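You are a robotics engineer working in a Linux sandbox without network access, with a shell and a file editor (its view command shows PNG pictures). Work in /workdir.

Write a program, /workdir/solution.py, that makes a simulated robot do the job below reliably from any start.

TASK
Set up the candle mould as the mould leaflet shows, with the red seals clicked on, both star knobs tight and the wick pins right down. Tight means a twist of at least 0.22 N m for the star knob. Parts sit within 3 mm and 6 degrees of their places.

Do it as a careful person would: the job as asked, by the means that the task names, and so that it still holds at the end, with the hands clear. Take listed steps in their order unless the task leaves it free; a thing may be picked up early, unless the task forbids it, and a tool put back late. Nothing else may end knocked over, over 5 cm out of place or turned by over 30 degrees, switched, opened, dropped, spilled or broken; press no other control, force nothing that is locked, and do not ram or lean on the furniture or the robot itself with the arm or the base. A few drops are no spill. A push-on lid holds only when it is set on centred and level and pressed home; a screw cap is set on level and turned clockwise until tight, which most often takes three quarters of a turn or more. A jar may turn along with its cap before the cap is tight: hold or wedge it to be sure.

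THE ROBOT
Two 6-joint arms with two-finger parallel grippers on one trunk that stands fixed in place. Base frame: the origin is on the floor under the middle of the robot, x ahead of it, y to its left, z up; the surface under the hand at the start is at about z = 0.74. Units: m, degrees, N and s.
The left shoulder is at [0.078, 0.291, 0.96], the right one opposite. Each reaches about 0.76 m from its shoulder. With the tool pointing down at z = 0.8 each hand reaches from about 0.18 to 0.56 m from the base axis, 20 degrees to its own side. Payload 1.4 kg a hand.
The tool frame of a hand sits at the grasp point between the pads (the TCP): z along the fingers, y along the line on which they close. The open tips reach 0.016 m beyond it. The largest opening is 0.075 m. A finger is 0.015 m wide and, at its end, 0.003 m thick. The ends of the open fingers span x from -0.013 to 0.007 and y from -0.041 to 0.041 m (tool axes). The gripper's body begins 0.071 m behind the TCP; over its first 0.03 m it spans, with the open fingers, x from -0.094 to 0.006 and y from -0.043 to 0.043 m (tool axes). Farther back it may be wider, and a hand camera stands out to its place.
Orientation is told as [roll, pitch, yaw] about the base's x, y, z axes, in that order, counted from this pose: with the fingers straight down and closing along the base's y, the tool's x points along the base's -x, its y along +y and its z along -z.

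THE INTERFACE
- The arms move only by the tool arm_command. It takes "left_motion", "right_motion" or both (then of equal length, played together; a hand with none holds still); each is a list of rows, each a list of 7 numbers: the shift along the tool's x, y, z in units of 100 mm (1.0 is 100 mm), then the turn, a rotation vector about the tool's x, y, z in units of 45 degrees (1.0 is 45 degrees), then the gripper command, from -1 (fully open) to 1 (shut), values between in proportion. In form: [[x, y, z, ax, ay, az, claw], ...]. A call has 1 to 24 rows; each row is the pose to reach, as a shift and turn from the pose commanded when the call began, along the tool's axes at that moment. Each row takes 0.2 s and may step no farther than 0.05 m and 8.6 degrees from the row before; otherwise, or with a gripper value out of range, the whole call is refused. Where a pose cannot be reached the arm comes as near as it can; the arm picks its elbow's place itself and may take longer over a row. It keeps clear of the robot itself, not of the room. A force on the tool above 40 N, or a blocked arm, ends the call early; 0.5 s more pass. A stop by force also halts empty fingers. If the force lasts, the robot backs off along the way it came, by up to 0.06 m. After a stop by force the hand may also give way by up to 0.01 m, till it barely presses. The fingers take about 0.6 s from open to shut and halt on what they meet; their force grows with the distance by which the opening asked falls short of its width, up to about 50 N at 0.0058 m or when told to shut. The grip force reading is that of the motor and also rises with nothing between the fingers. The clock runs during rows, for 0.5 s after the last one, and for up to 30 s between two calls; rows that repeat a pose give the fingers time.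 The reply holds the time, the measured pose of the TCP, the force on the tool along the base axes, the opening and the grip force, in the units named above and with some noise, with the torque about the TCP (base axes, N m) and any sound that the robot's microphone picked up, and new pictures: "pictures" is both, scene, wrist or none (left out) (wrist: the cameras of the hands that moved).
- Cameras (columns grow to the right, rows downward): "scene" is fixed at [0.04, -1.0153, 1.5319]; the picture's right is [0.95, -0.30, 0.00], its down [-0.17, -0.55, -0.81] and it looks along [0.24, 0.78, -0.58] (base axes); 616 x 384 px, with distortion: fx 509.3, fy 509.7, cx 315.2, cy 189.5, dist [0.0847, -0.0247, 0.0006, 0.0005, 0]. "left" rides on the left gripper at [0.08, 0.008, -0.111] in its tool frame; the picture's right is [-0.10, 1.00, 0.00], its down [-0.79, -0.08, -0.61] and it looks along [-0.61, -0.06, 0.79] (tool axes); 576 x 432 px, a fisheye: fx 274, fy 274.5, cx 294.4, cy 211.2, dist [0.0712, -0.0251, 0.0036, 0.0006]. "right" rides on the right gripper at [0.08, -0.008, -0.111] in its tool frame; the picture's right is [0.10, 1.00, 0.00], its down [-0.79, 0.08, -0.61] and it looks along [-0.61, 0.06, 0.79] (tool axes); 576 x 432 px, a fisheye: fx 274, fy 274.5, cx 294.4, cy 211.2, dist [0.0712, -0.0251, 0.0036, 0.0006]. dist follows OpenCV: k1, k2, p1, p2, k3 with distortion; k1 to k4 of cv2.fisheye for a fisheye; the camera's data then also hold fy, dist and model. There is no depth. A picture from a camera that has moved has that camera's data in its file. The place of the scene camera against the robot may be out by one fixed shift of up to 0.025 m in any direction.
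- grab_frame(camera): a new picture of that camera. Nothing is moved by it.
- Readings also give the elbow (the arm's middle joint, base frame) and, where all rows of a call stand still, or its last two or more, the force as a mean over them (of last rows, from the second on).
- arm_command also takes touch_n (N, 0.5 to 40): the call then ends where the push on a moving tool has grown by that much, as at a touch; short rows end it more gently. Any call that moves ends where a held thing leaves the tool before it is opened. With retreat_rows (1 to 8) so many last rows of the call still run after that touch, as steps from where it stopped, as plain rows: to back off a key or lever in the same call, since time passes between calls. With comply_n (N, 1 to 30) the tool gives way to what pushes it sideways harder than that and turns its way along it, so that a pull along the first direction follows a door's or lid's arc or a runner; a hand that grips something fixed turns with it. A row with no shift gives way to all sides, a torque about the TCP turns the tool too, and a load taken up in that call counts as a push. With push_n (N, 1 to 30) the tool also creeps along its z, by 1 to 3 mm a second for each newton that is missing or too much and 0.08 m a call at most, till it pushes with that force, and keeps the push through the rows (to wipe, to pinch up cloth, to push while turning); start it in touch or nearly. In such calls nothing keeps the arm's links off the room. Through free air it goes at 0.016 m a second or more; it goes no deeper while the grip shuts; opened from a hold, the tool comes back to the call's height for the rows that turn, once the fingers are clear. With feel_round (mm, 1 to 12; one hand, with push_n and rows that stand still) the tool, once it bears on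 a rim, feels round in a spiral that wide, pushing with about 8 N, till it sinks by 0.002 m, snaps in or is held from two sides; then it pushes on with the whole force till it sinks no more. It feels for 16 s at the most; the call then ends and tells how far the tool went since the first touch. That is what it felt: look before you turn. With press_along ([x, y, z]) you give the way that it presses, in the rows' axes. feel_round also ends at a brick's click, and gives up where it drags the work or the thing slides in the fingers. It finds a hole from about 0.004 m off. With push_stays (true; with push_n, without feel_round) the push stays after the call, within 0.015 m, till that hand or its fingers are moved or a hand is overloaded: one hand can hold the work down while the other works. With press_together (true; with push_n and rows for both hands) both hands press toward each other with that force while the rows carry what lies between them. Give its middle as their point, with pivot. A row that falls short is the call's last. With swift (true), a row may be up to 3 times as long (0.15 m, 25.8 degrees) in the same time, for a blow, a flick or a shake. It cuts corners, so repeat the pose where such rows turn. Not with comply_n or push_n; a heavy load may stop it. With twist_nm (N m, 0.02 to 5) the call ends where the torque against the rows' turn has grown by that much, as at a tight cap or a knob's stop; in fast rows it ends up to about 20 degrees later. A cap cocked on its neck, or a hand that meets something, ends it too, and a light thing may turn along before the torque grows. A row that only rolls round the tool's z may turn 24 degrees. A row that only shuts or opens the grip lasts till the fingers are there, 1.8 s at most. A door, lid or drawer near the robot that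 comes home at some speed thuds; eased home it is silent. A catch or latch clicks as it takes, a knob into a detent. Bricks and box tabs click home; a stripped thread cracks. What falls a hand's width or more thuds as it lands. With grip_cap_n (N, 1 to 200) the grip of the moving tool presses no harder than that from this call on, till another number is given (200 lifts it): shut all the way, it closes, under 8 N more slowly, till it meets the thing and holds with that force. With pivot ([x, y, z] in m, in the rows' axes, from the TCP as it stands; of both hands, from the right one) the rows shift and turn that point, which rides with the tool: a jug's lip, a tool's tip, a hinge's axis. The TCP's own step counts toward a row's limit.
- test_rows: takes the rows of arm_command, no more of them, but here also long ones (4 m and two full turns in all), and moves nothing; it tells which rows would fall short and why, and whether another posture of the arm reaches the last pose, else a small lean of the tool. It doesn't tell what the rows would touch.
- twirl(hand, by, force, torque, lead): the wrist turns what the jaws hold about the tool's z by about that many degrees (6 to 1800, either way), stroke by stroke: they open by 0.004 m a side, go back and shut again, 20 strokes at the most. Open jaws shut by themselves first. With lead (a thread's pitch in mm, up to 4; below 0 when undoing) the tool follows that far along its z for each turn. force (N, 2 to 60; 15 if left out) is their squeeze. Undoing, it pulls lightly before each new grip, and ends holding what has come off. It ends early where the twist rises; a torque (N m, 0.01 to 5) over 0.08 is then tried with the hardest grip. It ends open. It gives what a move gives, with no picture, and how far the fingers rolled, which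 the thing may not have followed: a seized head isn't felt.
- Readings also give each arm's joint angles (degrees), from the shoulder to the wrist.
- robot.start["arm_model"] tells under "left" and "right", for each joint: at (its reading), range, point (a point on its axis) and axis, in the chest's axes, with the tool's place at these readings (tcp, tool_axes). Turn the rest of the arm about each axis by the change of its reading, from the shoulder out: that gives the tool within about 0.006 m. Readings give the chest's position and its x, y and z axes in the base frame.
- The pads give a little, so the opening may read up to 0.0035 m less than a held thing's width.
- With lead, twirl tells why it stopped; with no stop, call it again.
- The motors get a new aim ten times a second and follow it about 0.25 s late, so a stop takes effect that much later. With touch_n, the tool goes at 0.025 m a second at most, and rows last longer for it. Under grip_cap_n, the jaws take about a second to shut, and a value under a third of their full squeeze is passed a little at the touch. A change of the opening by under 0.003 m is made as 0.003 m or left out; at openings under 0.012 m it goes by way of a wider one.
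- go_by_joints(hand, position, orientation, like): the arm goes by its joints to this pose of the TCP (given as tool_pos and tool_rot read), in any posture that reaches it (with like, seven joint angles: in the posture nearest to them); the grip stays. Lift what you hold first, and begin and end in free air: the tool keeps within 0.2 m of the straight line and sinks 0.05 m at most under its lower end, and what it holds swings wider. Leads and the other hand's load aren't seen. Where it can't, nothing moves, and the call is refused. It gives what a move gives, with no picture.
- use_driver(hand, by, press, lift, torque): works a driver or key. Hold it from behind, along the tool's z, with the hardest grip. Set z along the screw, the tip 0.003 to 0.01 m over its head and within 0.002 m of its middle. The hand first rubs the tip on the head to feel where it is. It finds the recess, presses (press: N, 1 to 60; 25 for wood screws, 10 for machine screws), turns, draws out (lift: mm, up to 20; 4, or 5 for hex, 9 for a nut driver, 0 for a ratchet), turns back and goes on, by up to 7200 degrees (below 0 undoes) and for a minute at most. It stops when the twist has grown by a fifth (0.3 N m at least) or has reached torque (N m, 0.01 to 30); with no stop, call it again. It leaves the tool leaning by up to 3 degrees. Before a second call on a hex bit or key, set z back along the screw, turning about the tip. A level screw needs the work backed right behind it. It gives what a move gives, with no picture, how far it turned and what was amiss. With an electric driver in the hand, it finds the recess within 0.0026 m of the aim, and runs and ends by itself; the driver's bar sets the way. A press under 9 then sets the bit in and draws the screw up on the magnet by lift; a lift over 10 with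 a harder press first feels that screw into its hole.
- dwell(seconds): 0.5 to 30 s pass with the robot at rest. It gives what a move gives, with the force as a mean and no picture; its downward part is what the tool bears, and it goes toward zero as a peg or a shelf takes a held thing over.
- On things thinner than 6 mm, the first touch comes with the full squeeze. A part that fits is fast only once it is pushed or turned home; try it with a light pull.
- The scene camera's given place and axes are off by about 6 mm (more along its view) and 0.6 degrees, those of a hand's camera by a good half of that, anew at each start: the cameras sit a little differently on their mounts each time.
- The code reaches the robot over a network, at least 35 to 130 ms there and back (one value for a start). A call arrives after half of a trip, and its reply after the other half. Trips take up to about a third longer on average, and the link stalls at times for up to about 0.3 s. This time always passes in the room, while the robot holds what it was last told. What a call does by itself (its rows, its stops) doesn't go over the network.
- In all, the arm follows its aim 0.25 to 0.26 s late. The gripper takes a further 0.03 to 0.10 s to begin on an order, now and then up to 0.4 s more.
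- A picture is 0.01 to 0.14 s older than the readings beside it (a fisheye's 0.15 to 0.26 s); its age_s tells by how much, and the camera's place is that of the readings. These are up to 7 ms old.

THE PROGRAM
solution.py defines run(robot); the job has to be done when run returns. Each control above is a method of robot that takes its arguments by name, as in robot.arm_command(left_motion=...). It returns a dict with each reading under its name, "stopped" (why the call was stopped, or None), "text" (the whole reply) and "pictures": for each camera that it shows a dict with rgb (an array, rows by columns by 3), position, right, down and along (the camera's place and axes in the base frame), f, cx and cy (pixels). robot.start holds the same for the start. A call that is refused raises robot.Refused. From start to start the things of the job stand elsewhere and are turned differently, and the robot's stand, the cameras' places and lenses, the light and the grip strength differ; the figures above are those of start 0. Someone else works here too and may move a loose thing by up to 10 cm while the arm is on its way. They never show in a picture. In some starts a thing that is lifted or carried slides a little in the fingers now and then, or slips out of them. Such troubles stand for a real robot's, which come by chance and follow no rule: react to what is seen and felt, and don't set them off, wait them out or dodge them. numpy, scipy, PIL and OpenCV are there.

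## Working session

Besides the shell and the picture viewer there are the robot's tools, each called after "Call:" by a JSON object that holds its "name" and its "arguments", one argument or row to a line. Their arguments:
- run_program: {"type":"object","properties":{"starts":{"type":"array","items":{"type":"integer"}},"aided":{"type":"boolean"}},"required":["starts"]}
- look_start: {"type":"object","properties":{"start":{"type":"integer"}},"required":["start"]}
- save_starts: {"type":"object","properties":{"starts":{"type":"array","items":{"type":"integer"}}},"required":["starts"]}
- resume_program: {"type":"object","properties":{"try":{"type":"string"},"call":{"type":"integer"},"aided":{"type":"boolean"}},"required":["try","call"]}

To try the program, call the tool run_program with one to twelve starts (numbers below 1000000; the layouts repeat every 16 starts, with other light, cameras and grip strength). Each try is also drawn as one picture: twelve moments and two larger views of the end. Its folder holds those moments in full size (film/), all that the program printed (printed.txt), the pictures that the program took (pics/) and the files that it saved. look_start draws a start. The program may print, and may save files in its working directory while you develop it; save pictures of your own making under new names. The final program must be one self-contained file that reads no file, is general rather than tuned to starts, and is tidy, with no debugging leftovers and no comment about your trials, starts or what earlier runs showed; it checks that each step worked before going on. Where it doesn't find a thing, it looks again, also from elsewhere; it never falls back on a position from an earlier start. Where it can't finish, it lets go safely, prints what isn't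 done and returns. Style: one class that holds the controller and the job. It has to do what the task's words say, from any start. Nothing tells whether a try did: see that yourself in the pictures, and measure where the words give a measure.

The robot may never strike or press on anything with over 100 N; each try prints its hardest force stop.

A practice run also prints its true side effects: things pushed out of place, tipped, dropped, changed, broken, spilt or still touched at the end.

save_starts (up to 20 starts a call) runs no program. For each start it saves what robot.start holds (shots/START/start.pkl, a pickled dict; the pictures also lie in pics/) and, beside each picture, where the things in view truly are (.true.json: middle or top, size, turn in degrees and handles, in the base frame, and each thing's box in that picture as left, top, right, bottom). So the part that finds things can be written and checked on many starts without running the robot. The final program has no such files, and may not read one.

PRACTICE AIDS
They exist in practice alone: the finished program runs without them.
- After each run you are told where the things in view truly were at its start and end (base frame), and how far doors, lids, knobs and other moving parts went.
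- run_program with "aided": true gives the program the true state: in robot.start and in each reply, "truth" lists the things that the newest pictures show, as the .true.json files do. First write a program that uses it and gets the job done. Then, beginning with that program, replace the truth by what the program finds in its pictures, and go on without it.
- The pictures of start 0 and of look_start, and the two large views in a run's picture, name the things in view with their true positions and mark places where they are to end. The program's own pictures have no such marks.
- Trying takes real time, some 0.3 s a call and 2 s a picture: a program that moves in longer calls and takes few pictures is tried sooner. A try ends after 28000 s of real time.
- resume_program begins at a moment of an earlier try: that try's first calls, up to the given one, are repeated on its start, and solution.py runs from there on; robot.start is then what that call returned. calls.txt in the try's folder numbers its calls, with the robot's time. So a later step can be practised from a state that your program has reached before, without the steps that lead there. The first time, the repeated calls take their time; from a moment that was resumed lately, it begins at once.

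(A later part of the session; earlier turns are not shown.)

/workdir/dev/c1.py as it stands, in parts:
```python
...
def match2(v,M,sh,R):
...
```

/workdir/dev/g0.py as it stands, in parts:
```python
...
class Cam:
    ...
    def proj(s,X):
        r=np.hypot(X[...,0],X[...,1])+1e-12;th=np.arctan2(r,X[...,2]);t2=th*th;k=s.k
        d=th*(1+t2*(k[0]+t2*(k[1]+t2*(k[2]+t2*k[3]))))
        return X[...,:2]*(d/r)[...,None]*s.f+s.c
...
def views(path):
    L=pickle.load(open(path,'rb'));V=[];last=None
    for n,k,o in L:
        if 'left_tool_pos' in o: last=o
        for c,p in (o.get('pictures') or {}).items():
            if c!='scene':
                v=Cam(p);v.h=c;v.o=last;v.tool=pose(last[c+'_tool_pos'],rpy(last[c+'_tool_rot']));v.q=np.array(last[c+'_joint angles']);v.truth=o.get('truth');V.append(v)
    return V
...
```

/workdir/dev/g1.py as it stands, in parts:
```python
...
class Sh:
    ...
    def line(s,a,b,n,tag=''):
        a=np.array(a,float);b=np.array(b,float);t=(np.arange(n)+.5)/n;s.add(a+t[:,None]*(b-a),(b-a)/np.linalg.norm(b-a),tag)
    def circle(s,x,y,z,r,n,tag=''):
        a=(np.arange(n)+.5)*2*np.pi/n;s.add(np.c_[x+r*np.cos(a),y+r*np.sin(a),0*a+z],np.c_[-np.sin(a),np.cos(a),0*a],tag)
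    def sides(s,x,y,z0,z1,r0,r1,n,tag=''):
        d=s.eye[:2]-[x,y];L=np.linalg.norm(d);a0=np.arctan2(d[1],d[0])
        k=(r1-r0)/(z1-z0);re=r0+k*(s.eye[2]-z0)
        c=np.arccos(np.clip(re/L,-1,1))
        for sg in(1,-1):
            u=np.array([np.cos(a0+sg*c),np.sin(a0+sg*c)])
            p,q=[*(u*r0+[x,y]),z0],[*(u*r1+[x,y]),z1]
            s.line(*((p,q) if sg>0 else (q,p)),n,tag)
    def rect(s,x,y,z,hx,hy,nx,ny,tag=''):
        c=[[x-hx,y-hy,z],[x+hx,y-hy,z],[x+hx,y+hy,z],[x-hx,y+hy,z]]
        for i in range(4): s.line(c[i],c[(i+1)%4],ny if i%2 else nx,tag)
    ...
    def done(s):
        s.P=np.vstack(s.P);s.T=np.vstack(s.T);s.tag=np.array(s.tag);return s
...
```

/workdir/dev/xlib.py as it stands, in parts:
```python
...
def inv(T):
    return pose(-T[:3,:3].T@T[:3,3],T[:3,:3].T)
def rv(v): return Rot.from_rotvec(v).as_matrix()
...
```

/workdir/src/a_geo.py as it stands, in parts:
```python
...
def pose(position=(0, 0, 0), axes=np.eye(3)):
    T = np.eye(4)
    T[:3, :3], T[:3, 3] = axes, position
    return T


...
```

View /workdir/v/a.png

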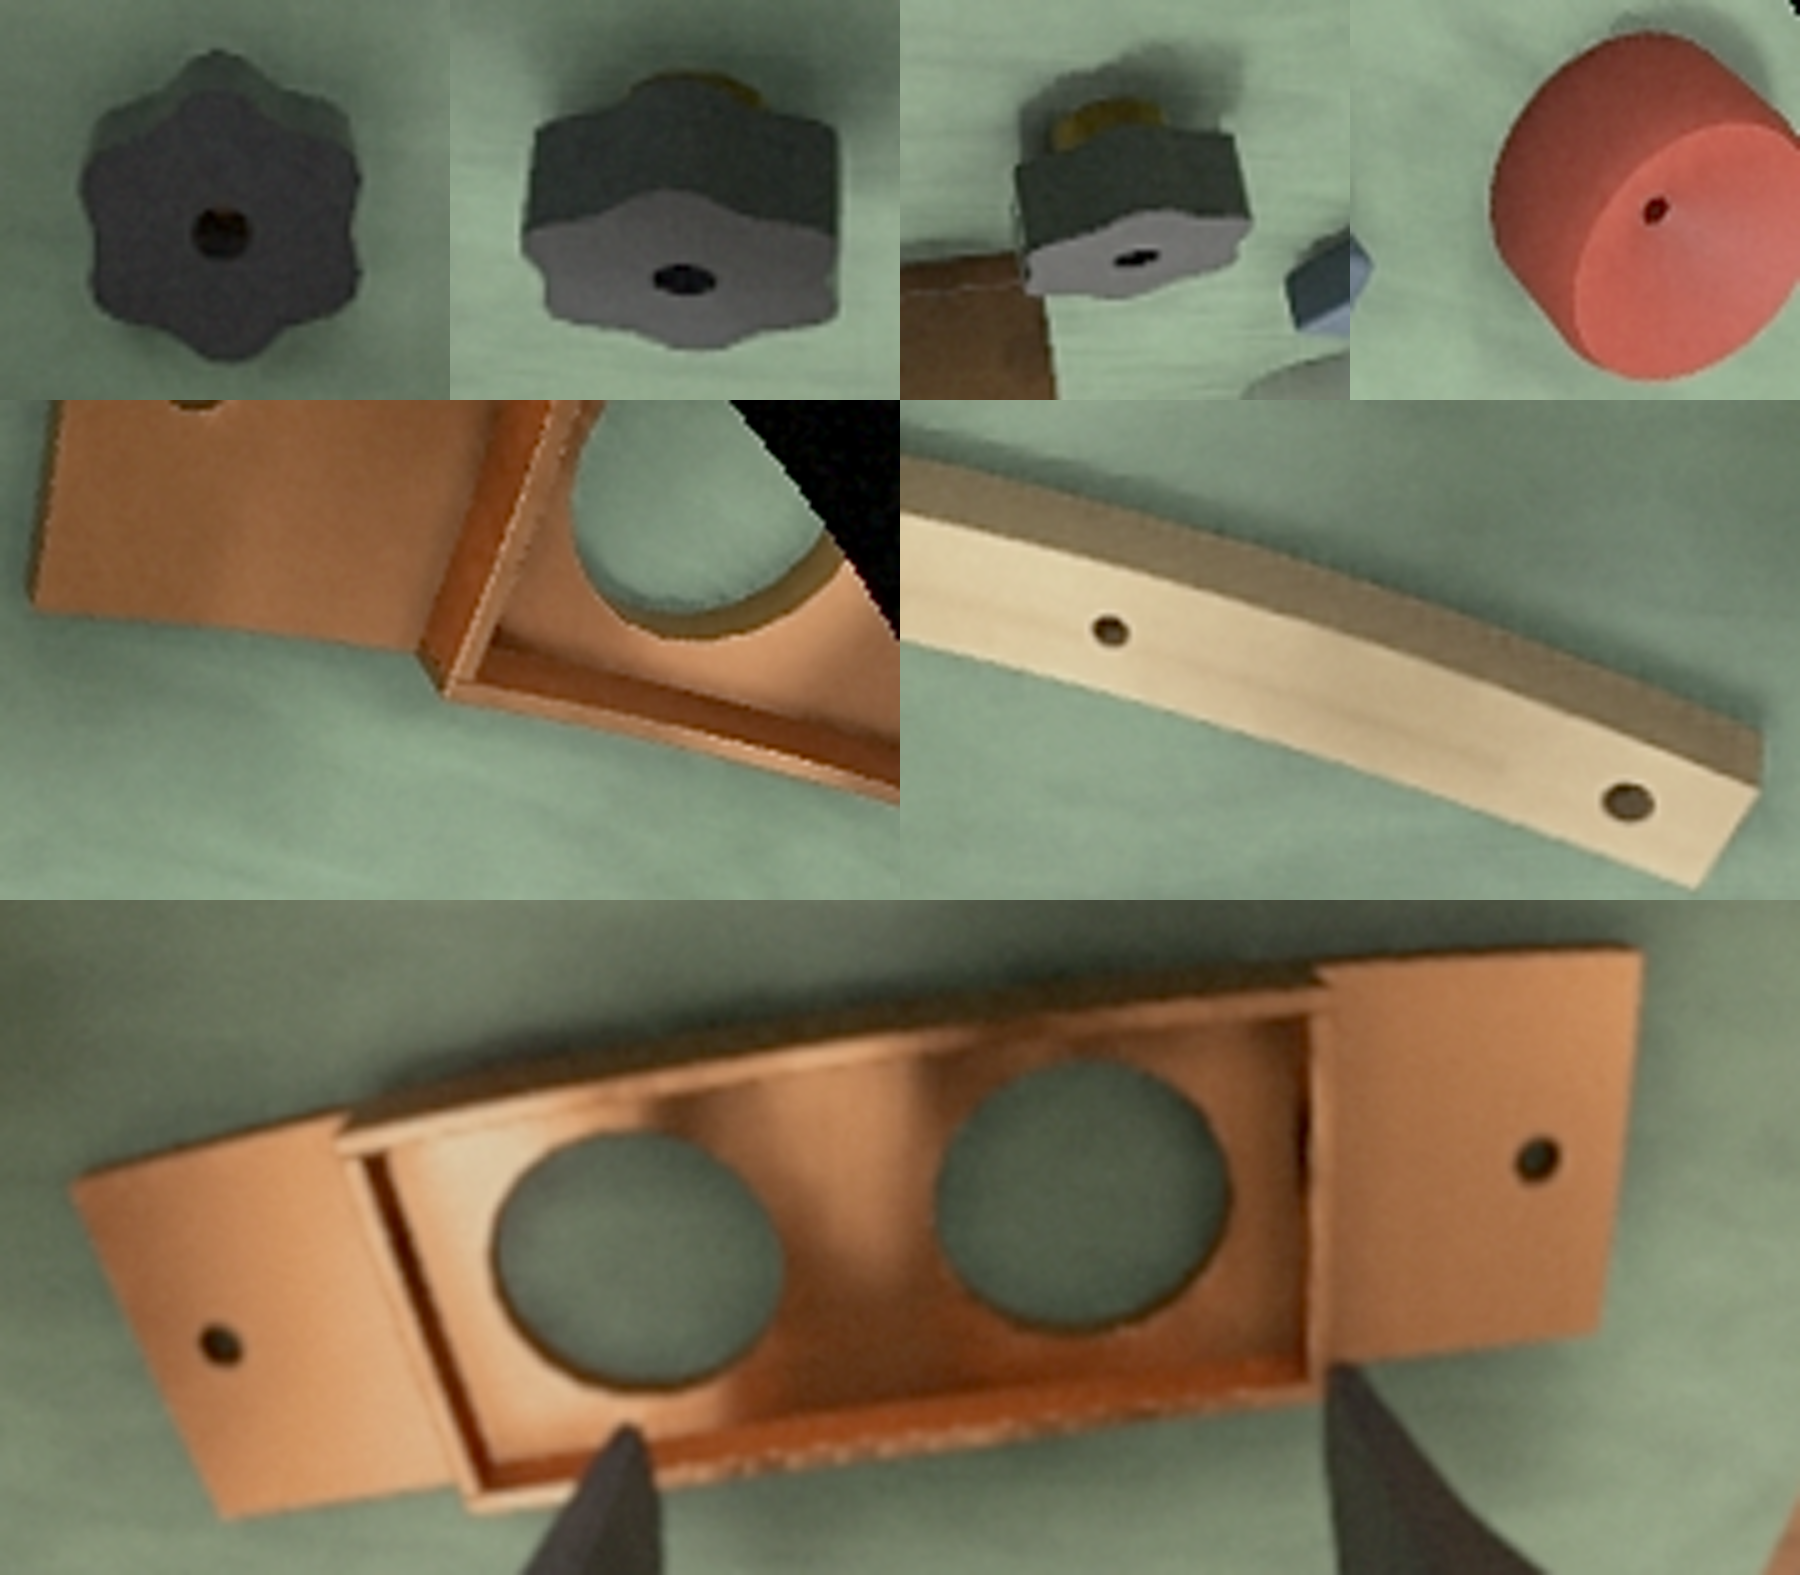

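```bash
cd /workdir; ls src dev runs; cat > dev/m3.py <<'E'
# measure part dimensions from views whose camera pose is known from the base
from c3 import *
import c3
D=pickle.load(open('dev/c3.pkl','rb'))
def lob(s,z,r,dep,n,tag):
    a=(np.arange(n)+.5)*2*np.pi/n;rr=r+dep*(np.cos(6*a)-1);sl=-6*dep*np.sin(6*a)
    o=np.c_[np.cos(a),np.sin(a),0*a];t=np.c_[-np.sin(a),np.cos(a),0*a]+o*(sl/rr)[:,None];s.add(o*rr[:,None]+[0,0,z],t/np.linalg.norm(t,axis=1)[:,None],tag)
def plate(eye,d):
    s=Sh(eye);t,H,ry,w=d['t'],d['H'],d['ry'],d['w'];hx,hy=d['hx'],d['hy']
    for g in(1,-1):
        s.line([g*hx,g*ry,t],[g*hx,g*hy,t],15);s.line([g*hx,g*hy,t],[-g*hx,g*hy,t],20);s.line([-g*hx,g*hy,t],[-g*hx,g*ry,t],15)
        s.circle(0,g*d['by'],t,d['br'],40);s.circle(0,g*d['py'],t,d['pr'],14,'dark')
        s.box(g*(hx-w/2),0,0,H,w/2,ry);s.box(0,g*(ry-w/2),0,H,hx,w/2)
    s.rect(0,0,H,hx,ry,20,40);s.rect(0,0,H,hx-w,ry-w,20,40)
    return s.done()
def bar(eye,d):
    s=Sh(eye);s.rect(0,0,d['H'],d['hx'],d['hy'],6,60,'light')
    for g in(1,-1): s.circle(0,g*d['by'],d['H'],d['br'],12,'dark');s.circle(0,g*d['py'],d['H'],d['pr'],14,'dark')
    return s.done()
def seal(eye,d):
    s=Sh(eye);s.circle(0,0,d['H'],d['r1'],50);s.circle(0,0,0,d['r0'],50);s.sides(0,0,0,d['H'],d['r0'],d['r1'],6);s.cyl(0,0,0,d['zh'],d['r0']-.0003);s.cyl(0,0,0,.003,d['r0']);s.circle(0,0,d['zh'],d['rh'],12,'dark');return s.done()
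def tube(eye,d):
    s=Sh(eye);s.circle(0,0,d['H'],d['r1'],60,'light');s.circle(0,0,d['H'],d['ri'],60,'dark');s.sides(0,0,.01,d['H'],d['r0'],d['r0'],20);return s.done()
def knob(eye,d):
    s=Sh(eye);lob(s,d['H'],d['r'],d['dep'],60,'');lob(s,d['z0'],d['r'],d['dep'],60,'');s.cyl(0,0,d['z0'],d['H'],d['r']-.0015);s.circle(0,0,d['H'],d['rh'],14,'dark');return s.done()
def pin(eye,d):
    s=Sh(eye);s.sides(0,0,.05,d['z0'],d['rs'],d['rs'],20);s.sides(0,0,d['z0'],d['H'],d['r'],d['r'],6);s.circle(0,0,d['H'],d['r'],20);s.circle(0,0,d['z0'],d['r'],20);s.cyl(0,0,d['z0'],d['H'],d['r']);return s.done()
MOD={'pouring plate':(plate,dict(t=.004,H=.015,ry=.058,w=.003,hx=.029,hy=.106,by=.03,br=.02,py=.093,pr=.004),90),
'wick bar':(bar,dict(H=.012,hx=.009,hy=.106,by=.03,br=.002,py=.093,pr=.003),90),
'mould seal':(seal,dict(H=.02,r0=.021,r1=.0205,zh=.012,rh=.002),0),'mould tube':(tube,dict(H=.08,r1=.025,r0=.025,ri=.022),0),
'star knob':(knob,dict(H=.02,r=.017,dep=.0013,z0=.008,rh=.003),0),'wick pin':(pin,dict(H=.136,z0=.118,r=.007,rs=.0015),0)}
import sys
for st,h in[(0,'right'),(4,'right'),(4,'left'),(9,'right')]:
    VV=views(f'runs/004_start{st}/log.pkl');V=VV[2:20] if h=='right' else VV[25:43]
    keep=[i for i,l in enumerate(D[st,h]) if l[3]<.2];C=[D[st,h][i][2] for i in keep];V=[V[i] for i in keep]
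    for t in VV[0].truth:
        if t['name'] not in MOD: continue
        f,d,dy=MOD[t['name']];d=dict(d);T=pose([*t['centre'][:2],.74],rv([0,0,np.radians(t['yaw']+dy)]))
        U=[(v,c) for v,c in zip(V,C) if np.linalg.norm(c[:3,3]-T[:3,3])<.42]
        if len(U)<4: continue
        for R in(4,3,2,2,1.5,1.5):
            K=[match2(v,inv(c)@T,f(tr(inv(T),c[:3,3]),d),R) for v,c in U];free=list(d) if R<3 else []
            def res(x):
                TT=T@dT(np.r_[x[:2],0,0,0,x[2]]);dd={**d,**{k:d[k]+x[3+i] for i,k in enumerate(free)}}
                return np.r_[np.concatenate([((v.proj(tr(inv(c)@TT,f(tr(inv(TT),c[:3,3]),dd).P))-k[0])*k[1]).sum(1)*np.sqrt(k[2]) for (v,c),k in zip(U,K)]),x[2]*10,x[3:]*100]
            x=least_squares(res,np.zeros(3+len(free)),loss='cauchy',f_scale=R/3,x_scale=1e-3,max_nfev=4).x
            T=T@dT(np.r_[x[:2],0,0,0,x[2]]);d={**d,**{k:d[k]+x[3+i] for i,k in enumerate(free)}}
        print(st,h,t['name'],len(U),' '.join(f'{k}={x*1e3:.1f}' for k,x in d.items()))
E
time python3 dev/m3.py | sort -k3,4
```

```text
dev:
c1.pkl
c1.py
c2.py
c3.pkl
c3.py
c4.py
e1.py
e2.py
g0.py
g1.py
kin0.py
m1.pkl
m1.py
m2.py
xlib.py

runs:
002_start4
003_start0
004_start0
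004_start4
004_start7
004_start9

src:
a_geo.py
0 right mould seal 4 H=19.0 r0=21.9 r1=19.9 zh=8.0 rh=1.8
0 right mould seal 9 H=19.0 r0=21.8 r1=19.9 zh=8.4 rh=1.8
4 left mould seal 14 H=19.1 r0=21.5 r1=19.8 zh=8.4 rh=1.8
4 left mould seal 18 H=19.1 r0=21.5 r1=19.9 zh=8.3 rh=1.7
4 right mould seal 6 H=19.1 r0=21.6 r1=19.8 zh=8.5 rh=1.7
4 right mould seal 7 H=18.6 r0=21.9 r1=20.0 zh=7.7 rh=1.8
9 right mould seal 6 H=18.6 r0=21.7 r1=19.8 zh=8.0 rh=2.0
0 right mould tube 11 H=78.8 r1=24.9 r0=24.8 ri=21.6
0 right mould tube 12 H=79.0 r1=24.7 r0=24.9 ri=21.6
4 left mould tube 13 H=78.4 r1=25.0 r0=24.8 ri=21.6
4 left mould tube 7 H=78.8 r1=25.0 r0=24.8 ri=21.4
4 right mould tube 17 H=79.3 r1=24.5 r0=24.7 ri=21.7
4 right mould tube 6 H=78.6 r1=25.0 r0=24.9 ri=21.5
9 right mould tube 10 H=79.3 r1=24.8 r0=24.8 ri=21.3
0 right pouring plate 9 t=6.5 H=15.0 ry=60.0 w=2.3 hx=28.7 hy=105.3 by=29.8 br=19.9 py=92.4 pr=3.5
4 left pouring plate 18 t=4.8 H=12.2 ry=58.7 w=2.6 hx=29.0 hy=106.1 by=29.9 br=19.8 py=92.9 pr=3.3
4 right pouring plate 14 t=5.5 H=13.5 ry=58.5 w=2.4 hx=28.9 hy=105.8 by=30.0 br=19.9 py=92.9 pr=3.5
9 right pouring plate 15 t=5.1 H=14.1 ry=57.8 w=2.6 hx=28.8 hy=105.6 by=29.8 br=19.8 py=92.6 pr=3.4
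0 right star knob 11 H=15.8 r=16.9 dep=1.2 z0=4.0 rh=3.0
0 right star knob 15 H=19.1 r=16.7 dep=1.3 z0=7.2 rh=2.9
4 right star knob 11 H=18.3 r=16.7 dep=1.2 z0=6.7 rh=2.8
4 right star knob 6 H=19.3 r=16.7 dep=1.2 z0=7.5 rh=2.8
9 right star knob 14 H=19.4 r=16.6 dep=1.1 z0=7.7 rh=2.7
9 right star knob 15 H=19.3 r=16.7 dep=1.2 z0=8.3 rh=2.8
0 right wick bar 17 H=11.4 hx=8.9 hy=105.9 by=30.0 br=1.8 py=93.0 pr=2.7
4 right wick bar 12 H=11.5 hx=8.9 hy=105.5 by=29.8 br=1.8 py=92.6 pr=2.6
9 right wick bar 10 H=11.5 hx=9.0 hy=106.0 by=30.0 br=1.8 py=93.1 pr=2.6
0 right wick pin 10 H=132.5 z0=116.1 r=6.5 rs=1.4
0 right wick pin 11 H=134.7 z0=118.1 r=6.5 rs=1.4
4 right wick pin 5 H=133.4 z0=117.6 r=6.5 rs=1.4
4 right wick pin 5 H=133.8 z0=117.9 r=6.6 rs=1.4
9 right wick pin 10 H=133.9 z0=117.9 r=6.6 rs=1.3
9 right wick pin 10 H=134.0 z0=117.7 r=6.5 rs=1.4
real	0m19.609s
user	0m29.267s
sys	0m0.394s
```

```bash
cd /workdir; ls; ls dev src runs v | head -100
```

```text
dev
mont.py
pics
runs
shots
solution.py
src
start0
up.py
v
dev:
c1.pkl
c1.py
c2.py
c3.pkl
c3.py
c4.py
e1.py
e2.py
g0.py
g1.py
kin0.py
m1.pkl
m1.py
m2.py
m3.py
xlib.py

runs:
002_start4
003_start0
004_start0
004_start4
004_start7
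004_start9

src:
a_geo.py

v:
a.png
b.png
c.png
m_left0.png
m_left1.png
m_right0.png
m_right1.png
m_scene0.png
m_scene1.png
```

```bash
cd /workdir; cat src/a_geo.py
```

```text
"""Set up the candle mould: seals, tubes, pouring plate, star knobs, wick bar, wick pins.

The arms' readings are some degrees out, so each arm is first calibrated against the mould base
as its hand camera sees it. From then on all poses are in the mould's frame: the origin is on the
table under the middle of the base, x points away from the robot, y along the base, z up.
Parts are measured by fitting their edges to the hand pictures, on the table and in the fingers.
"""
from functools import lru_cache
from types import SimpleNamespace as Record

import cv2
import numpy as np
from scipy.optimize import least_squares
from scipy.spatial import ConvexHull
from scipy.spatial.transform import Rotation

MM = 0.001
DEG = np.pi / 180
X, Y, Z = np.eye(3)
DOWN = np.diag([-1.0, 1.0, -1.0])
SIDE = {"left": 1, "right": -1}
TABLE_Z = 0.74
OPEN = 0.075
TIP = 0.0155


# ---------------------------------------------------------------- poses and arm kinematics

def pose(position=(0, 0, 0), axes=np.eye(3)):
    T = np.eye(4)
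    T[:3, :3], T[:3, 3] = axes, position
    return T


def inverse(T):
    return pose(-T[:3, :3].T @ T[:3, 3], T[:3, :3].T)


def apply(T, points):
    return np.asarray(points) @ T[:3, :3].T + T[:3, 3]


def turn(vector):
    return cv2.Rodrigues(np.array(vector, float))[0]


def twist(six):
    return pose(six[:3], turn(six[3:6]))


def untwist(T):
    return np.r_[T[:3, 3], Rotation.from_matrix(T[:3, :3]).as_rotvec()]


def blend(A, B, share):
    return A @ twist(share * untwist(inverse(A) @ B))


def shifted(T, shift):
    return pose(T[:3, 3] + shift, T[:3, :3])


def turned(T, vector, about):
    """T turned about an axis through the point `about`."""
    return pose(about, turn(vector)) @ pose(-np.asarray(about)) @ T


def flat(x, y, z=0.0, yaw=0.0):
    return pose((x, y, z), turn(yaw * Z))


def heading(T):
    return np.arctan2(T[1, 0], T[0, 0])


def slant(T):
    return np.arccos(np.clip(T[2, 2], -1, 1))


def pointing(yaw, tilt=0.0, roll=0.0):
    """Tool axes: the fingers point down, tilted away from the camera, which looks toward yaw."""
    return turn(yaw * Z) @ turn(-tilt * Y) @ turn(roll * X) @ DOWN


def spread(xy, z, tilt, yaw):
    """Standard deviations of a pose, from millimetres and degrees."""
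    return np.array([xy * MM, xy * MM, z * MM, tilt * DEG, tilt * DEG, yaw * DEG])


UPPER_ARM = 0.264
FOREARM = np.array([0.245, 0.0, 0.06])
WRIST_DROP = 0.074
WRIST_TO_TCP = np.array([-0.044, 0.0, -0.1663])
JOINT_LOW = np.array([-140, -80, 24, -84, 8, -114]) * DEG
JOINT_HIGH = np.array([165, 112, 140, 86, 172, 114]) * DEG


def arm_root(hand):
    return np.array([0.06, 0.3 * SIDE[hand], 0.96])


def forward(hand, q):
    """The tool pose at the joint angles q, in the robot's frame."""
    side = SIDE[hand]
    swing, pitch = turn(-side * q[0] * Z), turn((q[1] + q[2] + q[3] - np.pi) * Y)
    wrist = (0.02 * X + turn(q[1] * Y) @ (UPPER_ARM * Z) + turn((q[1] + q[2] - np.pi / 2) * Y) @ FOREARM
             - pitch @ (WRIST_DROP * Z))
    axes = swing @ pitch @ turn(side * (q[4] - np.pi / 2) * X) @ turn(side * q[5] * Z)
    return pose(arm_root(hand) + swing @ wrist + axes @ WRIST_TO_TCP, axes @ DOWN)


def joints(hand, T):
    """The joint angles for a tool pose; the elbow comes out straight if it is too far."""
    side, axes = SIDE[hand], T[:3, :3] @ DOWN
    wrist = T[:3, 3] - axes @ WRIST_TO_TCP - arm_root(hand)
    swing = np.arctan2(wrist[1], wrist[0])
    M = turn(-swing * Z) @ axes
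    pitch, lean, roll = np.arctan2(M[0, 2], M[2, 2]), np.arcsin(-M[1, 2]), np.arctan2(M[1, 0], M[1, 1])
    out = np.hypot(wrist[0], wrist[1]) + WRIST_DROP * np.sin(pitch) - 0.02
    up = wrist[2] + WRIST_DROP * np.cos(pitch)
    a, b = UPPER_ARM, np.linalg.norm(FOREARM)
    bend = np.arccos(np.clip((out ** 2 + up ** 2 - a * a - b * b) / (2 * a * b), -1, 1))
    shoulder = np.arctan2(out, up) - np.arctan2(b * np.sin(bend), a + b * np.cos(bend))
    elbow = bend + np.arctan2(FOREARM[2], FOREARM[0])
    return np.array([-side * swing, shoulder, elbow, pitch + np.pi - shoulder - elbow,
                     np.pi / 2 + side * lean, side * roll])


def slack(q):
    """How far the joint nearest to the end of its useful range is from it."""
    return min((q - JOINT_LOW).min(), (JOINT_HIGH - q).min())


# ---------------------------------------------------------------- convex solids

def solid(corners):
    corners = np.array(corners, float)
    planes = np.unique(ConvexHull(corners).equations.round(6), axis=0)
    return Record(corners=corners, planes=planes)


def block(x0, x1, y0, y1, z0, z1):
    return solid([(x, y, z) for x in (x0, x1) for y in (y0, y1) for z in (z0, z1)])


def column(y, z0, z1, r0, r1=None):
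    angles = np.arange(16) * np.pi / 8
    return solid([(r * np.cos(a), y + r * np.sin(a), z) for a in angles for r, z in ((r0, z0), (r1 or r0, z1))])


def hidden(points, eye, solids, margin):
    """Which points the solids, grown by margin, hide from the eye."""
    out = np.zeros(len(points), bool)
    for body in solids:
        normals, offsets = body.planes[:, :3], body.planes[:, 3] - margin
        start, end = points @ normals.T + offsets, normals @ eye + offsets
        crossing = start / np.where(np.abs(start - end) < 1e-9, 1e-9, start - end)
        enter = np.where(start > 0, crossing, 0).max(1)
        leave = np.where(end > 0, crossing, 1).min(1)
        out |= (enter < leave) & ~((start > 0) & (end > 0)).any(1)
    return out


def clearance(points, solids):
    """A lower bound of the distance between the points and the solids."""
    return min((points @ b.planes[:, :3].T + b.planes[:, 3]).max(1).min(initial=1.0) for b in solids)


FINGER_SECTIONS = ((-0.011, 0.0055, 0.003, TIP), (-0.034, 0.0055, 0.009, -0.009),
                   (-0.060, 0.0055, 0.020, -0.034), (-0.094, 0.0055, 0.027, -0.050),
                   (-0.094, 0.0055, 0.027, -0.075))
HAND_BODY = [block(-0.094, 0.006, -0.046, 0.046, -0.101, -0.061), block(-0.080, -0.010, -0.036, 0.036, -0.25, -0.10)]
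CAMERA_BODY = [block(0.0, 0.080, -0.018, 0.018, -0.135, -0.115), block(0.062, 0.108, -0.026, 0.026, -0.145, -0.100)]


@lru_cache(maxsize=None)
def finger_solids(width_mm):
    half = width_mm * MM / 2
    return [solid([(x, side * (half + y), z) for x0, x1, thick, z in pair for x in (x0, x1) for y in (0, thick)])
            for side in (-1, 1) for pair in zip(FINGER_SECTIONS, FINGER_SECTIONS[1:])]


def hand_solids(width):
    return finger_solids(round(width / MM)) + HAND_BODY


# ---------------------------------------------------------------- pictures and edge fitting

# A cue is the direction in which the colour inside an edge differs from the colour outside it.
ANY = np.zeros(3)
LIGHT = np.array([0.3, 0.59, 0.11])
DARK = -LIGHT
RED = np.array([1.0, -1.0, 0.0])
BLUE = np.array([0.0, -1.0, 1.0])
YELLOW = np.array([0.5, 0.5, -1.0])


def make_view(picture, hand, width):
    """A hand picture with its lens and its read pose; colours are relative to the table's mat."""
    rgb = cv2.GaussianBlur(picture["rgb"].astype(np.float32), (0, 0), 0.6)
    green = (rgb[..., 1] > 1.08 * np.maximum(rgb[..., 0], rgb[..., 2])) & (rgb[..., 1] > 60)
    mat = np.median(rgb[green], axis=0) if green.sum() > 500 else np.array([105, 135, 100], np.float32)
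    u, _, vt = np.linalg.svd(np.array([picture["right"], picture["down"], picture["along"]]).T)
    return Record(hand=hand, width=width, colour=rgb / mat, mat=mat, read=pose(picture["position"], u @ vt),
                  focus=np.array([picture["f"], picture["fy"]]), centre=np.array([picture["cx"], picture["cy"]]),
                  warp=np.r_[np.asarray(picture["dist"])[3::-1], 1.0], camera=None, tool=None, held=[])


def project(view, points):
    """Pixels of points that are given in the camera's frame."""
    radius = np.hypot(points[..., 0], points[..., 1]) + 1e-12
    angle = np.arctan2(radius, points[..., 2])
    bent = angle * np.polyval(view.warp, np.minimum(angle, 1.6) ** 2)
    return points[..., :2] * (bent / radius)[..., None] * view.focus + view.centre


def rays(view, pixels):
    offset = (np.asarray(pixels, float) - view.centre) / view.focus
    bent = np.linalg.norm(offset, axis=-1) + 1e-12
    angle = bent
    for _ in range(8):
        angle = bent / np.polyval(view.warp, angle ** 2)
    return np.concatenate([offset * (np.sin(angle) / bent)[..., None], np.cos(angle)[..., None]], -1)


def sample(image, pixels):
    pixels = pixels.astype(np.float32)
    return cv2.remap(image, pixels[..., 0], pixels[..., 1], cv2.INTER_CUBIC, borderMode=cv2.BORDER_REPLICATE)


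def in_picture(view, pixels):
    size = np.array(view.colour.shape[1::-1])
    return ((pixels > 3) & (pixels < size - 4)).all(-1) & (np.linalg.norm(pixels - view.centre, axis=-1) < 296)


def segment(a, b, cue, step=3 * MM):
    """Edge points as rows of position, tangent and cue; the inside is to the left of the tangent."""
    a, b = np.array(a, float), np.array(b, float)
    length = np.linalg.norm(b - a)
    count = max(2, round(length / step))
    points = a + (np.arange(count)[:, None] + 0.5) / count * (b - a)
    return np.hstack([points, np.tile(np.r_[(b - a) / length, cue], (count, 1))])


def ring(y, z, radius, cue, step=2 * MM, lobes=0, depth=0.0):
    angles = np.linspace(0, 2 * np.pi, max(14, round(2 * np.pi * radius / step)), endpoint=False)
    r, slope = radius + depth * (np.cos(lobes * angles) - 1), -depth * lobes * np.sin(lobes * angles)
    out, along = (np.c_[np.cos(a), np.sin(a), 0 * a] for a in (angles, angles + np.pi / 2))
    tangents = along + out * (slope / r)[:, None]
    tangents /= np.linalg.norm(tangents, axis=1)[:, None]
    return np.hstack([out * r[:, None] + (0, y, z), tangents, np.tile(cue, (len(angles), 1))])


def flanks(eye, y, z0, z1, r0, r1, cue, step=3 * MM):
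    """The two outline edges of an upright cylinder or cone."""
    toward = eye[:2] - (0, y)
    at_eye = r0 + (r1 - r0) * (eye[2] - z0) / (z1 - z0)
    opening = np.arccos(np.clip(at_eye / (np.linalg.norm(toward) + 1e-9), -1, 1))
    edges = []
    for side in (1, -1):
        angle = np.arctan2(toward[1], toward[0]) + side * opening
        ends = [(r * np.cos(angle), y + r * np.sin(angle), z) for r, z in ((r0, z0), (r1, z1))]
        edges.append(segment(*ends[::side], cue, step))
    return np.vstack(edges)


def rectangle(half_x, half_y, z, cue, step=3 * MM):
    corners = [(half_x, -half_y, z), (half_x, half_y, z), (-half_x, half_y, z), (-half_x, -half_y, z)]
    return np.vstack([segment(corners[i - 1], corners[i], cue, step) for i in range(4)])


def visible_edges(view, shape, T, others):
    """The edges of a shape at pose T that nothing hides; others are (solids, pose) pairs."""
    eye = apply(inverse(T), view.camera[:3, 3])
    edges = shape.edges(eye)
    edges = edges[in_picture(view, project(view, apply(inverse(view.camera) @ T, edges[:, :3])))]
    edges = edges[~hidden(edges[:, :3], eye, shape.solids, -0.4 * MM)]
    for solids, place, margin in [(hand_solids(view.width), view.tool, 1.0 * MM), *view.held, *others]:
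        to_other = inverse(place) @ T
        edges = edges[~hidden(apply(to_other, edges[:, :3]), apply(to_other, eye), solids, margin)]
    return edges


def edge_profiles(view, M, edges, reach):
    """Pixels, inward normals, and the edge strength at each offset along the normals."""
    pixels = project(view, apply(M, edges[:, :3]))
    tangents = project(view, apply(M, edges[:, :3] + 1e-4 * edges[:, 3:6])) - pixels
    tangents /= np.linalg.norm(tangents, axis=1)[:, None] + 1e-12
    normals = np.c_[tangents[:, 1], -tangents[:, 0]]
    offsets = np.arange(-reach - 1, reach + 1.01, 0.25)
    lines = pixels[:, None] + offsets[:, None] * normals[:, None]
    colours = sum(sample(view.colour, lines + along * tangents[:, None]) for along in (-0.8, 0, 0.8)) / 3
    change = colours[:, 4:] - colours[:, :-4]
    cues = edges[:, 6:9]
    strength = np.where(cues.any(1)[:, None], np.einsum("nsc,nc->ns", change, cues),
                        np.linalg.norm(change, axis=2) / np.sqrt(3))
    return pixels, normals, offsets[2:-2], strength


def match_edges(view, M, edges, reach):
    """For each edge point the best edge in the picture: its pixel, the normal and a weight."""
    pixels, normals, offsets, strength = edge_profiles(view, M, edges, reach)
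    peaks = np.zeros_like(strength)
    middle = strength[:, 1:-1]
    peaks[:, 1:-1] = middle * ((middle >= strength[:, 2:]) & (middle > strength[:, :-2]))
    peaks = np.maximum(peaks, 0) * np.exp(-(offsets / reach) ** 2)
    rows, best = np.arange(len(edges)), np.clip(peaks.argmax(1), 1, len(offsets) - 2)
    a, b, c = (strength[rows, best + k] for k in (-1, 0, 1))
    found = offsets[best] + 0.25 * np.clip(0.5 * (a - c) / (a - 2 * b + c - 1e-9), -1, 1)
    return pixels + found[:, None] * normals, normals, np.clip((peaks[rows, best] - 0.01) / 0.03, 0, 1)


def fit(views, shape, guess, sigma, reaches=(5, 3, 2, 1.5), others=(), start=None):
    """Fit a shape's pose to the pictures, held near the guess by sigma (in the shape's axes).

    A seventh unknown takes up the blur, which moves all edges inward or outward alike.
    Gives the pose, its covariance, the share of the visible edge points found, and their number.
    """
    T, swell = guess if start is None else start, 0.0
    prior = np.diag(1 / np.r_[sigma, shape.swell] ** 2)
    normal, hits, seen = prior, 0.0, 0
    for reach in reaches:
        terms = []
        for view in views:
            edges = visible_edges(view, shape, T, others)
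            edges = edges[edges[:, 6:].any(1) | (reach < 6)]
            if len(edges):
                terms.append((view, edges, *match_edges(view, inverse(view.camera) @ T, edges, reach)))
        for _ in range(3):
            normal, slope = prior.copy(), prior @ np.r_[untwist(inverse(guess) @ T), swell]
            hits, seen = 0.0, 0
            for view, edges, found, normals, weight in terms:
                M, signed = inverse(view.camera) @ T, edges[:, 6:].any(1)
                miss = [((project(view, apply(M @ twist(step), edges[:, :3])) - found) * normals).sum(1)
                        for step in np.vstack([np.zeros(6), 1e-6 * np.eye(6)])]
                J = np.c_[(np.array(miss[1:]) - miss[0]).T / 1e-6, signed]
                error = miss[0] + swell * signed
                trust = weight / (1 + (4 * error / reach) ** 2) / (0.45 * reach) ** 2
                normal += J.T @ (J * trust[:, None])
                slope += J.T @ (trust * error)
                hits, seen = hits + (weight * (np.abs(error) < 0.9)).sum(), seen + len(edges)
            step = -np.linalg.solve(normal, slope)
            T, swell = T @ twist(step), swell + step[6]
    return Record(pose=T, covariance=np.linalg.inv(normal)[:6, :6], score=hits / max(seen, 1), seen=seen, swell=swell)
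```

```bash
cd /workdir; cat dev/xlib.py; cat dev/e2.py; cat dev/g0.py
```

```text
import pickle, time
import numpy as np, cv2
from scipy.spatial.transform import Rotation as Rot
np.set_printoptions(precision=4,suppress=True,linewidth=200)
DOWN=np.diag([-1.,1.,-1.])
def pose(p,R):
    T=np.eye(4);T[:3,:3]=R;T[:3,3]=p;return T
def inv(T):
    return pose(-T[:3,:3].T@T[:3,3],T[:3,:3].T)
def rv(v): return Rot.from_rotvec(v).as_matrix()
def vr(R): return Rot.from_matrix(R).as_rotvec()
def rpy(r): return Rot.from_euler('xyz',r,degrees=True).as_matrix()@DOWN
def to_rpy(R): return Rot.from_matrix(R@DOWN).as_euler('xyz',degrees=True)
def ori(yaw,tilt=0,roll=0):
    return Rot.from_euler('ZYX',[yaw,-tilt,roll],degrees=True).as_matrix()@DOWN
LOG=[]
class X:
    def __init__(s,robot):
        s.r=robot;s.last=robot.start
        s.cmd={h:s.read(h) for h in('left','right')}
        s.grip={'left':-1,'right':-1}
        LOG.append(('start',{},robot.start))
    def read(s,h): return pose(s.last[h+'_tool_pos'],rpy(s.last[h+'_tool_rot']))
    def call(s,name,**k):
        o=getattr(s.r,name)(**k)
        LOG.append((name,k,o))
        if 'left_tool_pos' in o: s.last=o
        return o
    def show(s,h,tag=''):
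        T=s.read(h);d=inv(s.cmd[h])@T
        print(tag,h,'t',s.last['clock'],'pos',T[:3,3],'err mm',np.round((T[:3,3]-s.cmd[h][:3,3])*1e3,1),'rot',np.round(np.degrees(vr(T[:3,:3]@s.cmd[h][:3,:3].T)),1),'F',s.last[h+'_wrist_force'],s.last[h+'_ft_torque'],'w',s.last[h+'_gripper_width'],s.last[h+'_finger_force'],s.last['stopped'])
    def rows(s,h,T,step=.04,ang=7,hold=0):
        d=inv(s.cmd[h])@T;w=vr(d[:3,:3])
        n=max(1,int(np.ceil(max(np.linalg.norm(d[:3,3])/step,np.degrees(np.linalg.norm(w))/ang))))
        r=[[*(d[:3,3]*i/n*10),*(np.degrees(w)*i/n/45),s.grip[h]] for i in range(1,n+1)]
        return [[float(x) for x in q] for q in r+[r[-1]]*hold]
    def move(s,h,T,step=.04,ang=7,hold=0,**k):
        o=s.call('arm_command',**{h+'_motion':s.rows(h,T,step,ang,hold)},**k)
        s.cmd[h]=T.copy();return o
    def joints(s,h,T):
        o=s.call('go_by_joints',hand=h,position=[float(x) for x in T[:3,3]],orientation=[float(x) for x in to_rpy(T[:3,:3])])
        s.cmd[h]=T.copy();return o
    def pic(s,h):
        return s.call('grab_frame',camera=h)
def save():
    pickle.dump(LOG,open('log.pkl','wb'))
def ik(h,T):
    s=1 if h=='left' else -1
    M=T[:3,:3]@DOWN;W=T[:3,3]+M@[.044,0,.1663]-[.06,.3*s,.96]
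    az=np.arctan2(W[1],W[0]);a,b,c=Rot.from_matrix(rv([0,0,-az])@M).as_euler('YXZ')
    r=np.hypot(W[0],W[1])+.074*np.sin(a)-.02;z=W[2]+.074*np.cos(a)
    L1,L2=.264,np.hypot(.245,.06);D=np.hypot(r,z)
    if D>L1+L2-.003: return None
    e=np.arccos((D*D-L1*L1-L2*L2)/(2*L1*L2));q2=np.arctan2(r,z)-np.arctan2(L2*np.sin(e),L1+L2*np.cos(e));q3=e+np.arctan2(.06,.245)
    q=np.degrees([-s*az,q2,q3,a+np.pi-q2-q3,np.pi/2+s*b,s*c])
    if (q<[-145,-85,5,-85,5,-114]).any() or (q>[170,115,150,86,175,114]).any(): return None
    return q
def truth(robot,name):
    return [t for t in robot.start['truth'] if t['name']==name]
def run(robot):
    x=X(robot);rng=np.random.default_rng(int(robot.start['left_tool_pos'][0]*1e4))
    B=np.array(truth(robot,'mould base')[0]['centre'])
    park={'left':pose([.25,.3,.98],ori(0,10)),'right':pose([.25,-.42,.98],ori(0,10))}
    try:
        for h in park: x.joints(h,park[h])
        for h in ('right','left'):
            n=0
            while n<18:
                az=np.degrees(np.arctan2(B[1]-(.3 if h=='left' else -.3),B[0]-.06))
                R=ori(az+rng.uniform(-100,100),rng.uniform(-5,35),rng.uniform(-15,15))
                p=np.array([B[0]+rng.uniform(-.12,.08),B[1]+rng.uniform(-.15,.15),rng.uniform(.92,.99)])
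                T=pose(p,R);q=ik(h,T)
                if q is None or p[0]>.53: continue
                C=inv(T)@np.array([[B[0],B[1]+y,.75,1] for y in(-.1,.1)]).T;C=C[:3].T-[.08,0,-.111]
                up=np.degrees(np.arctan2(-C[:,0],C[:,2]));side=np.degrees(np.arcsin(C[:,1]/np.linalg.norm(C,axis=1)))
                if up.min()<0 or up.max()>38 or abs(side).max()>42: continue
                x.joints(h,T);x.call('dwell',seconds=.5);x.pic(h);n+=1
                if n<3: print(q,x.last[h+'_joint angles'])
            x.joints(h,pose([.33,.1 if h=='left' else -.3,.93],ori(0,0)))
            for g in (-.4,.2,.6,1,-1):
                x.grip[h]=g;x.move(h,x.cmd[h],hold=4,pictures='wrist');x.show(h)
            x.joints(h,park[h])
        if robot.start['left_tool_pos'][0]==.295:
            x.joints('left',pose([.33,.03,1.02],ori(-90,50)))
            for yaw in (0,45,90,125,-45,-75):
                x.joints('right',pose([.33,-.13,.93],ori(yaw,0)));x.call('dwell',seconds=.5);x.pic('left')
    finally: save()
import sys;sys.path.insert(0,'dev')
from xlib import *
class Cam:
    def __init__(s,p):
        s.p=p;s.rgb=p['rgb'];R=np.array([p['right'],p['down'],p['along']]).T
        u,_,v=np.linalg.svd(R);s.T=pose(p['position'],u@v);s.k=np.array(p['dist']);s.f=np.array([p['f'],p['fy']]);s.c=np.array([p['cx'],p['cy']])
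    def proj(s,X):
        r=np.hypot(X[...,0],X[...,1])+1e-12;th=np.arctan2(r,X[...,2]);t2=th*th;k=s.k
        d=th*(1+t2*(k[0]+t2*(k[1]+t2*(k[2]+t2*k[3]))))
        return X[...,:2]*(d/r)[...,None]*s.f+s.c
    def ray(s,uv):
        m=(np.asarray(uv,float)-s.c)/s.f;d=np.linalg.norm(m,axis=-1)+1e-12;th=d.copy();k=s.k
        for _ in range(8):
            t2=th*th;th=d/(1+t2*(k[0]+t2*(k[1]+t2*(k[2]+t2*k[3]))))
        return np.concatenate([m*(np.sin(th)/d)[...,None],np.cos(th)[...,None]],-1)
def tr(T,P): return np.asarray(P)@T[:3,:3].T+T[:3,3]
def views(path):
    L=pickle.load(open(path,'rb'));V=[];last=None
    for n,k,o in L:
        if 'left_tool_pos' in o: last=o
        for c,p in (o.get('pictures') or {}).items():
            if c!='scene':
                v=Cam(p);v.h=c;v.o=last;v.tool=pose(last[c+'_tool_pos'],rpy(last[c+'_tool_rot']));v.q=np.array(last[c+'_joint angles']);v.truth=o.get('truth');V.append(v)
    return V
def fk(h,q):
    s=1 if h=='left' else -1;q=np.radians(q)
    a=q[1]+q[2]+q[3]-np.pi;Ry=lambda t:rv([0,t,0])
    W=np.array([.02,0,0])+Ry(q[1])@[0,0,.264]+Ry(q[1]+q[2]-np.pi/2)@[.245,0,.06]+Ry(a)@[0,0,-.074]
    Z=rv([0,0,-s*q[0]]);M=Z@Ry(a)@rv([s*(q[4]-np.pi/2),0,0])@rv([0,0,s*q[5]])
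    return pose(Z@W+[.06,.3*s,.96]-M@[.044,0,.1663],M@DOWN)
def torques(h,q):
    # gravity torque about each joint, rough masses
    s=1 if h=='left' else -1;r=np.radians(q);a=r[1]+r[2]+r[3]-np.pi;Ry=lambda t:rv([0,t,0])
    e=Ry(r[1])@[0,0,.264];w=e+Ry(r[1]+r[2]-np.pi/2)@[.245,0,.06];W=w+Ry(a)@[0,0,-.074];M=Ry(a)@rv([s*(r[4]-np.pi/2),0,0])
    g=W+M@[0,0,-.06]
    ms=[(1.3,e/2),(1.0,(e+w)/2),(.45,(w+W)/2+Ry(a)@[.02,0,0]),(.95,g)]
    t2=sum(m*p[0] for m,p in ms);t3=sum(m*(p[0]-e[0]) for m,p in ms[1:]);t4=sum(m*(p[0]-w[0]) for m,p in ms[2:])
    t5=.95*s*np.cross(g-W,[0,0,-1])@(Ry(a)@[1,0,0])
    return 9.81*np.array([0,t2,t3,t4,t5,0])
```

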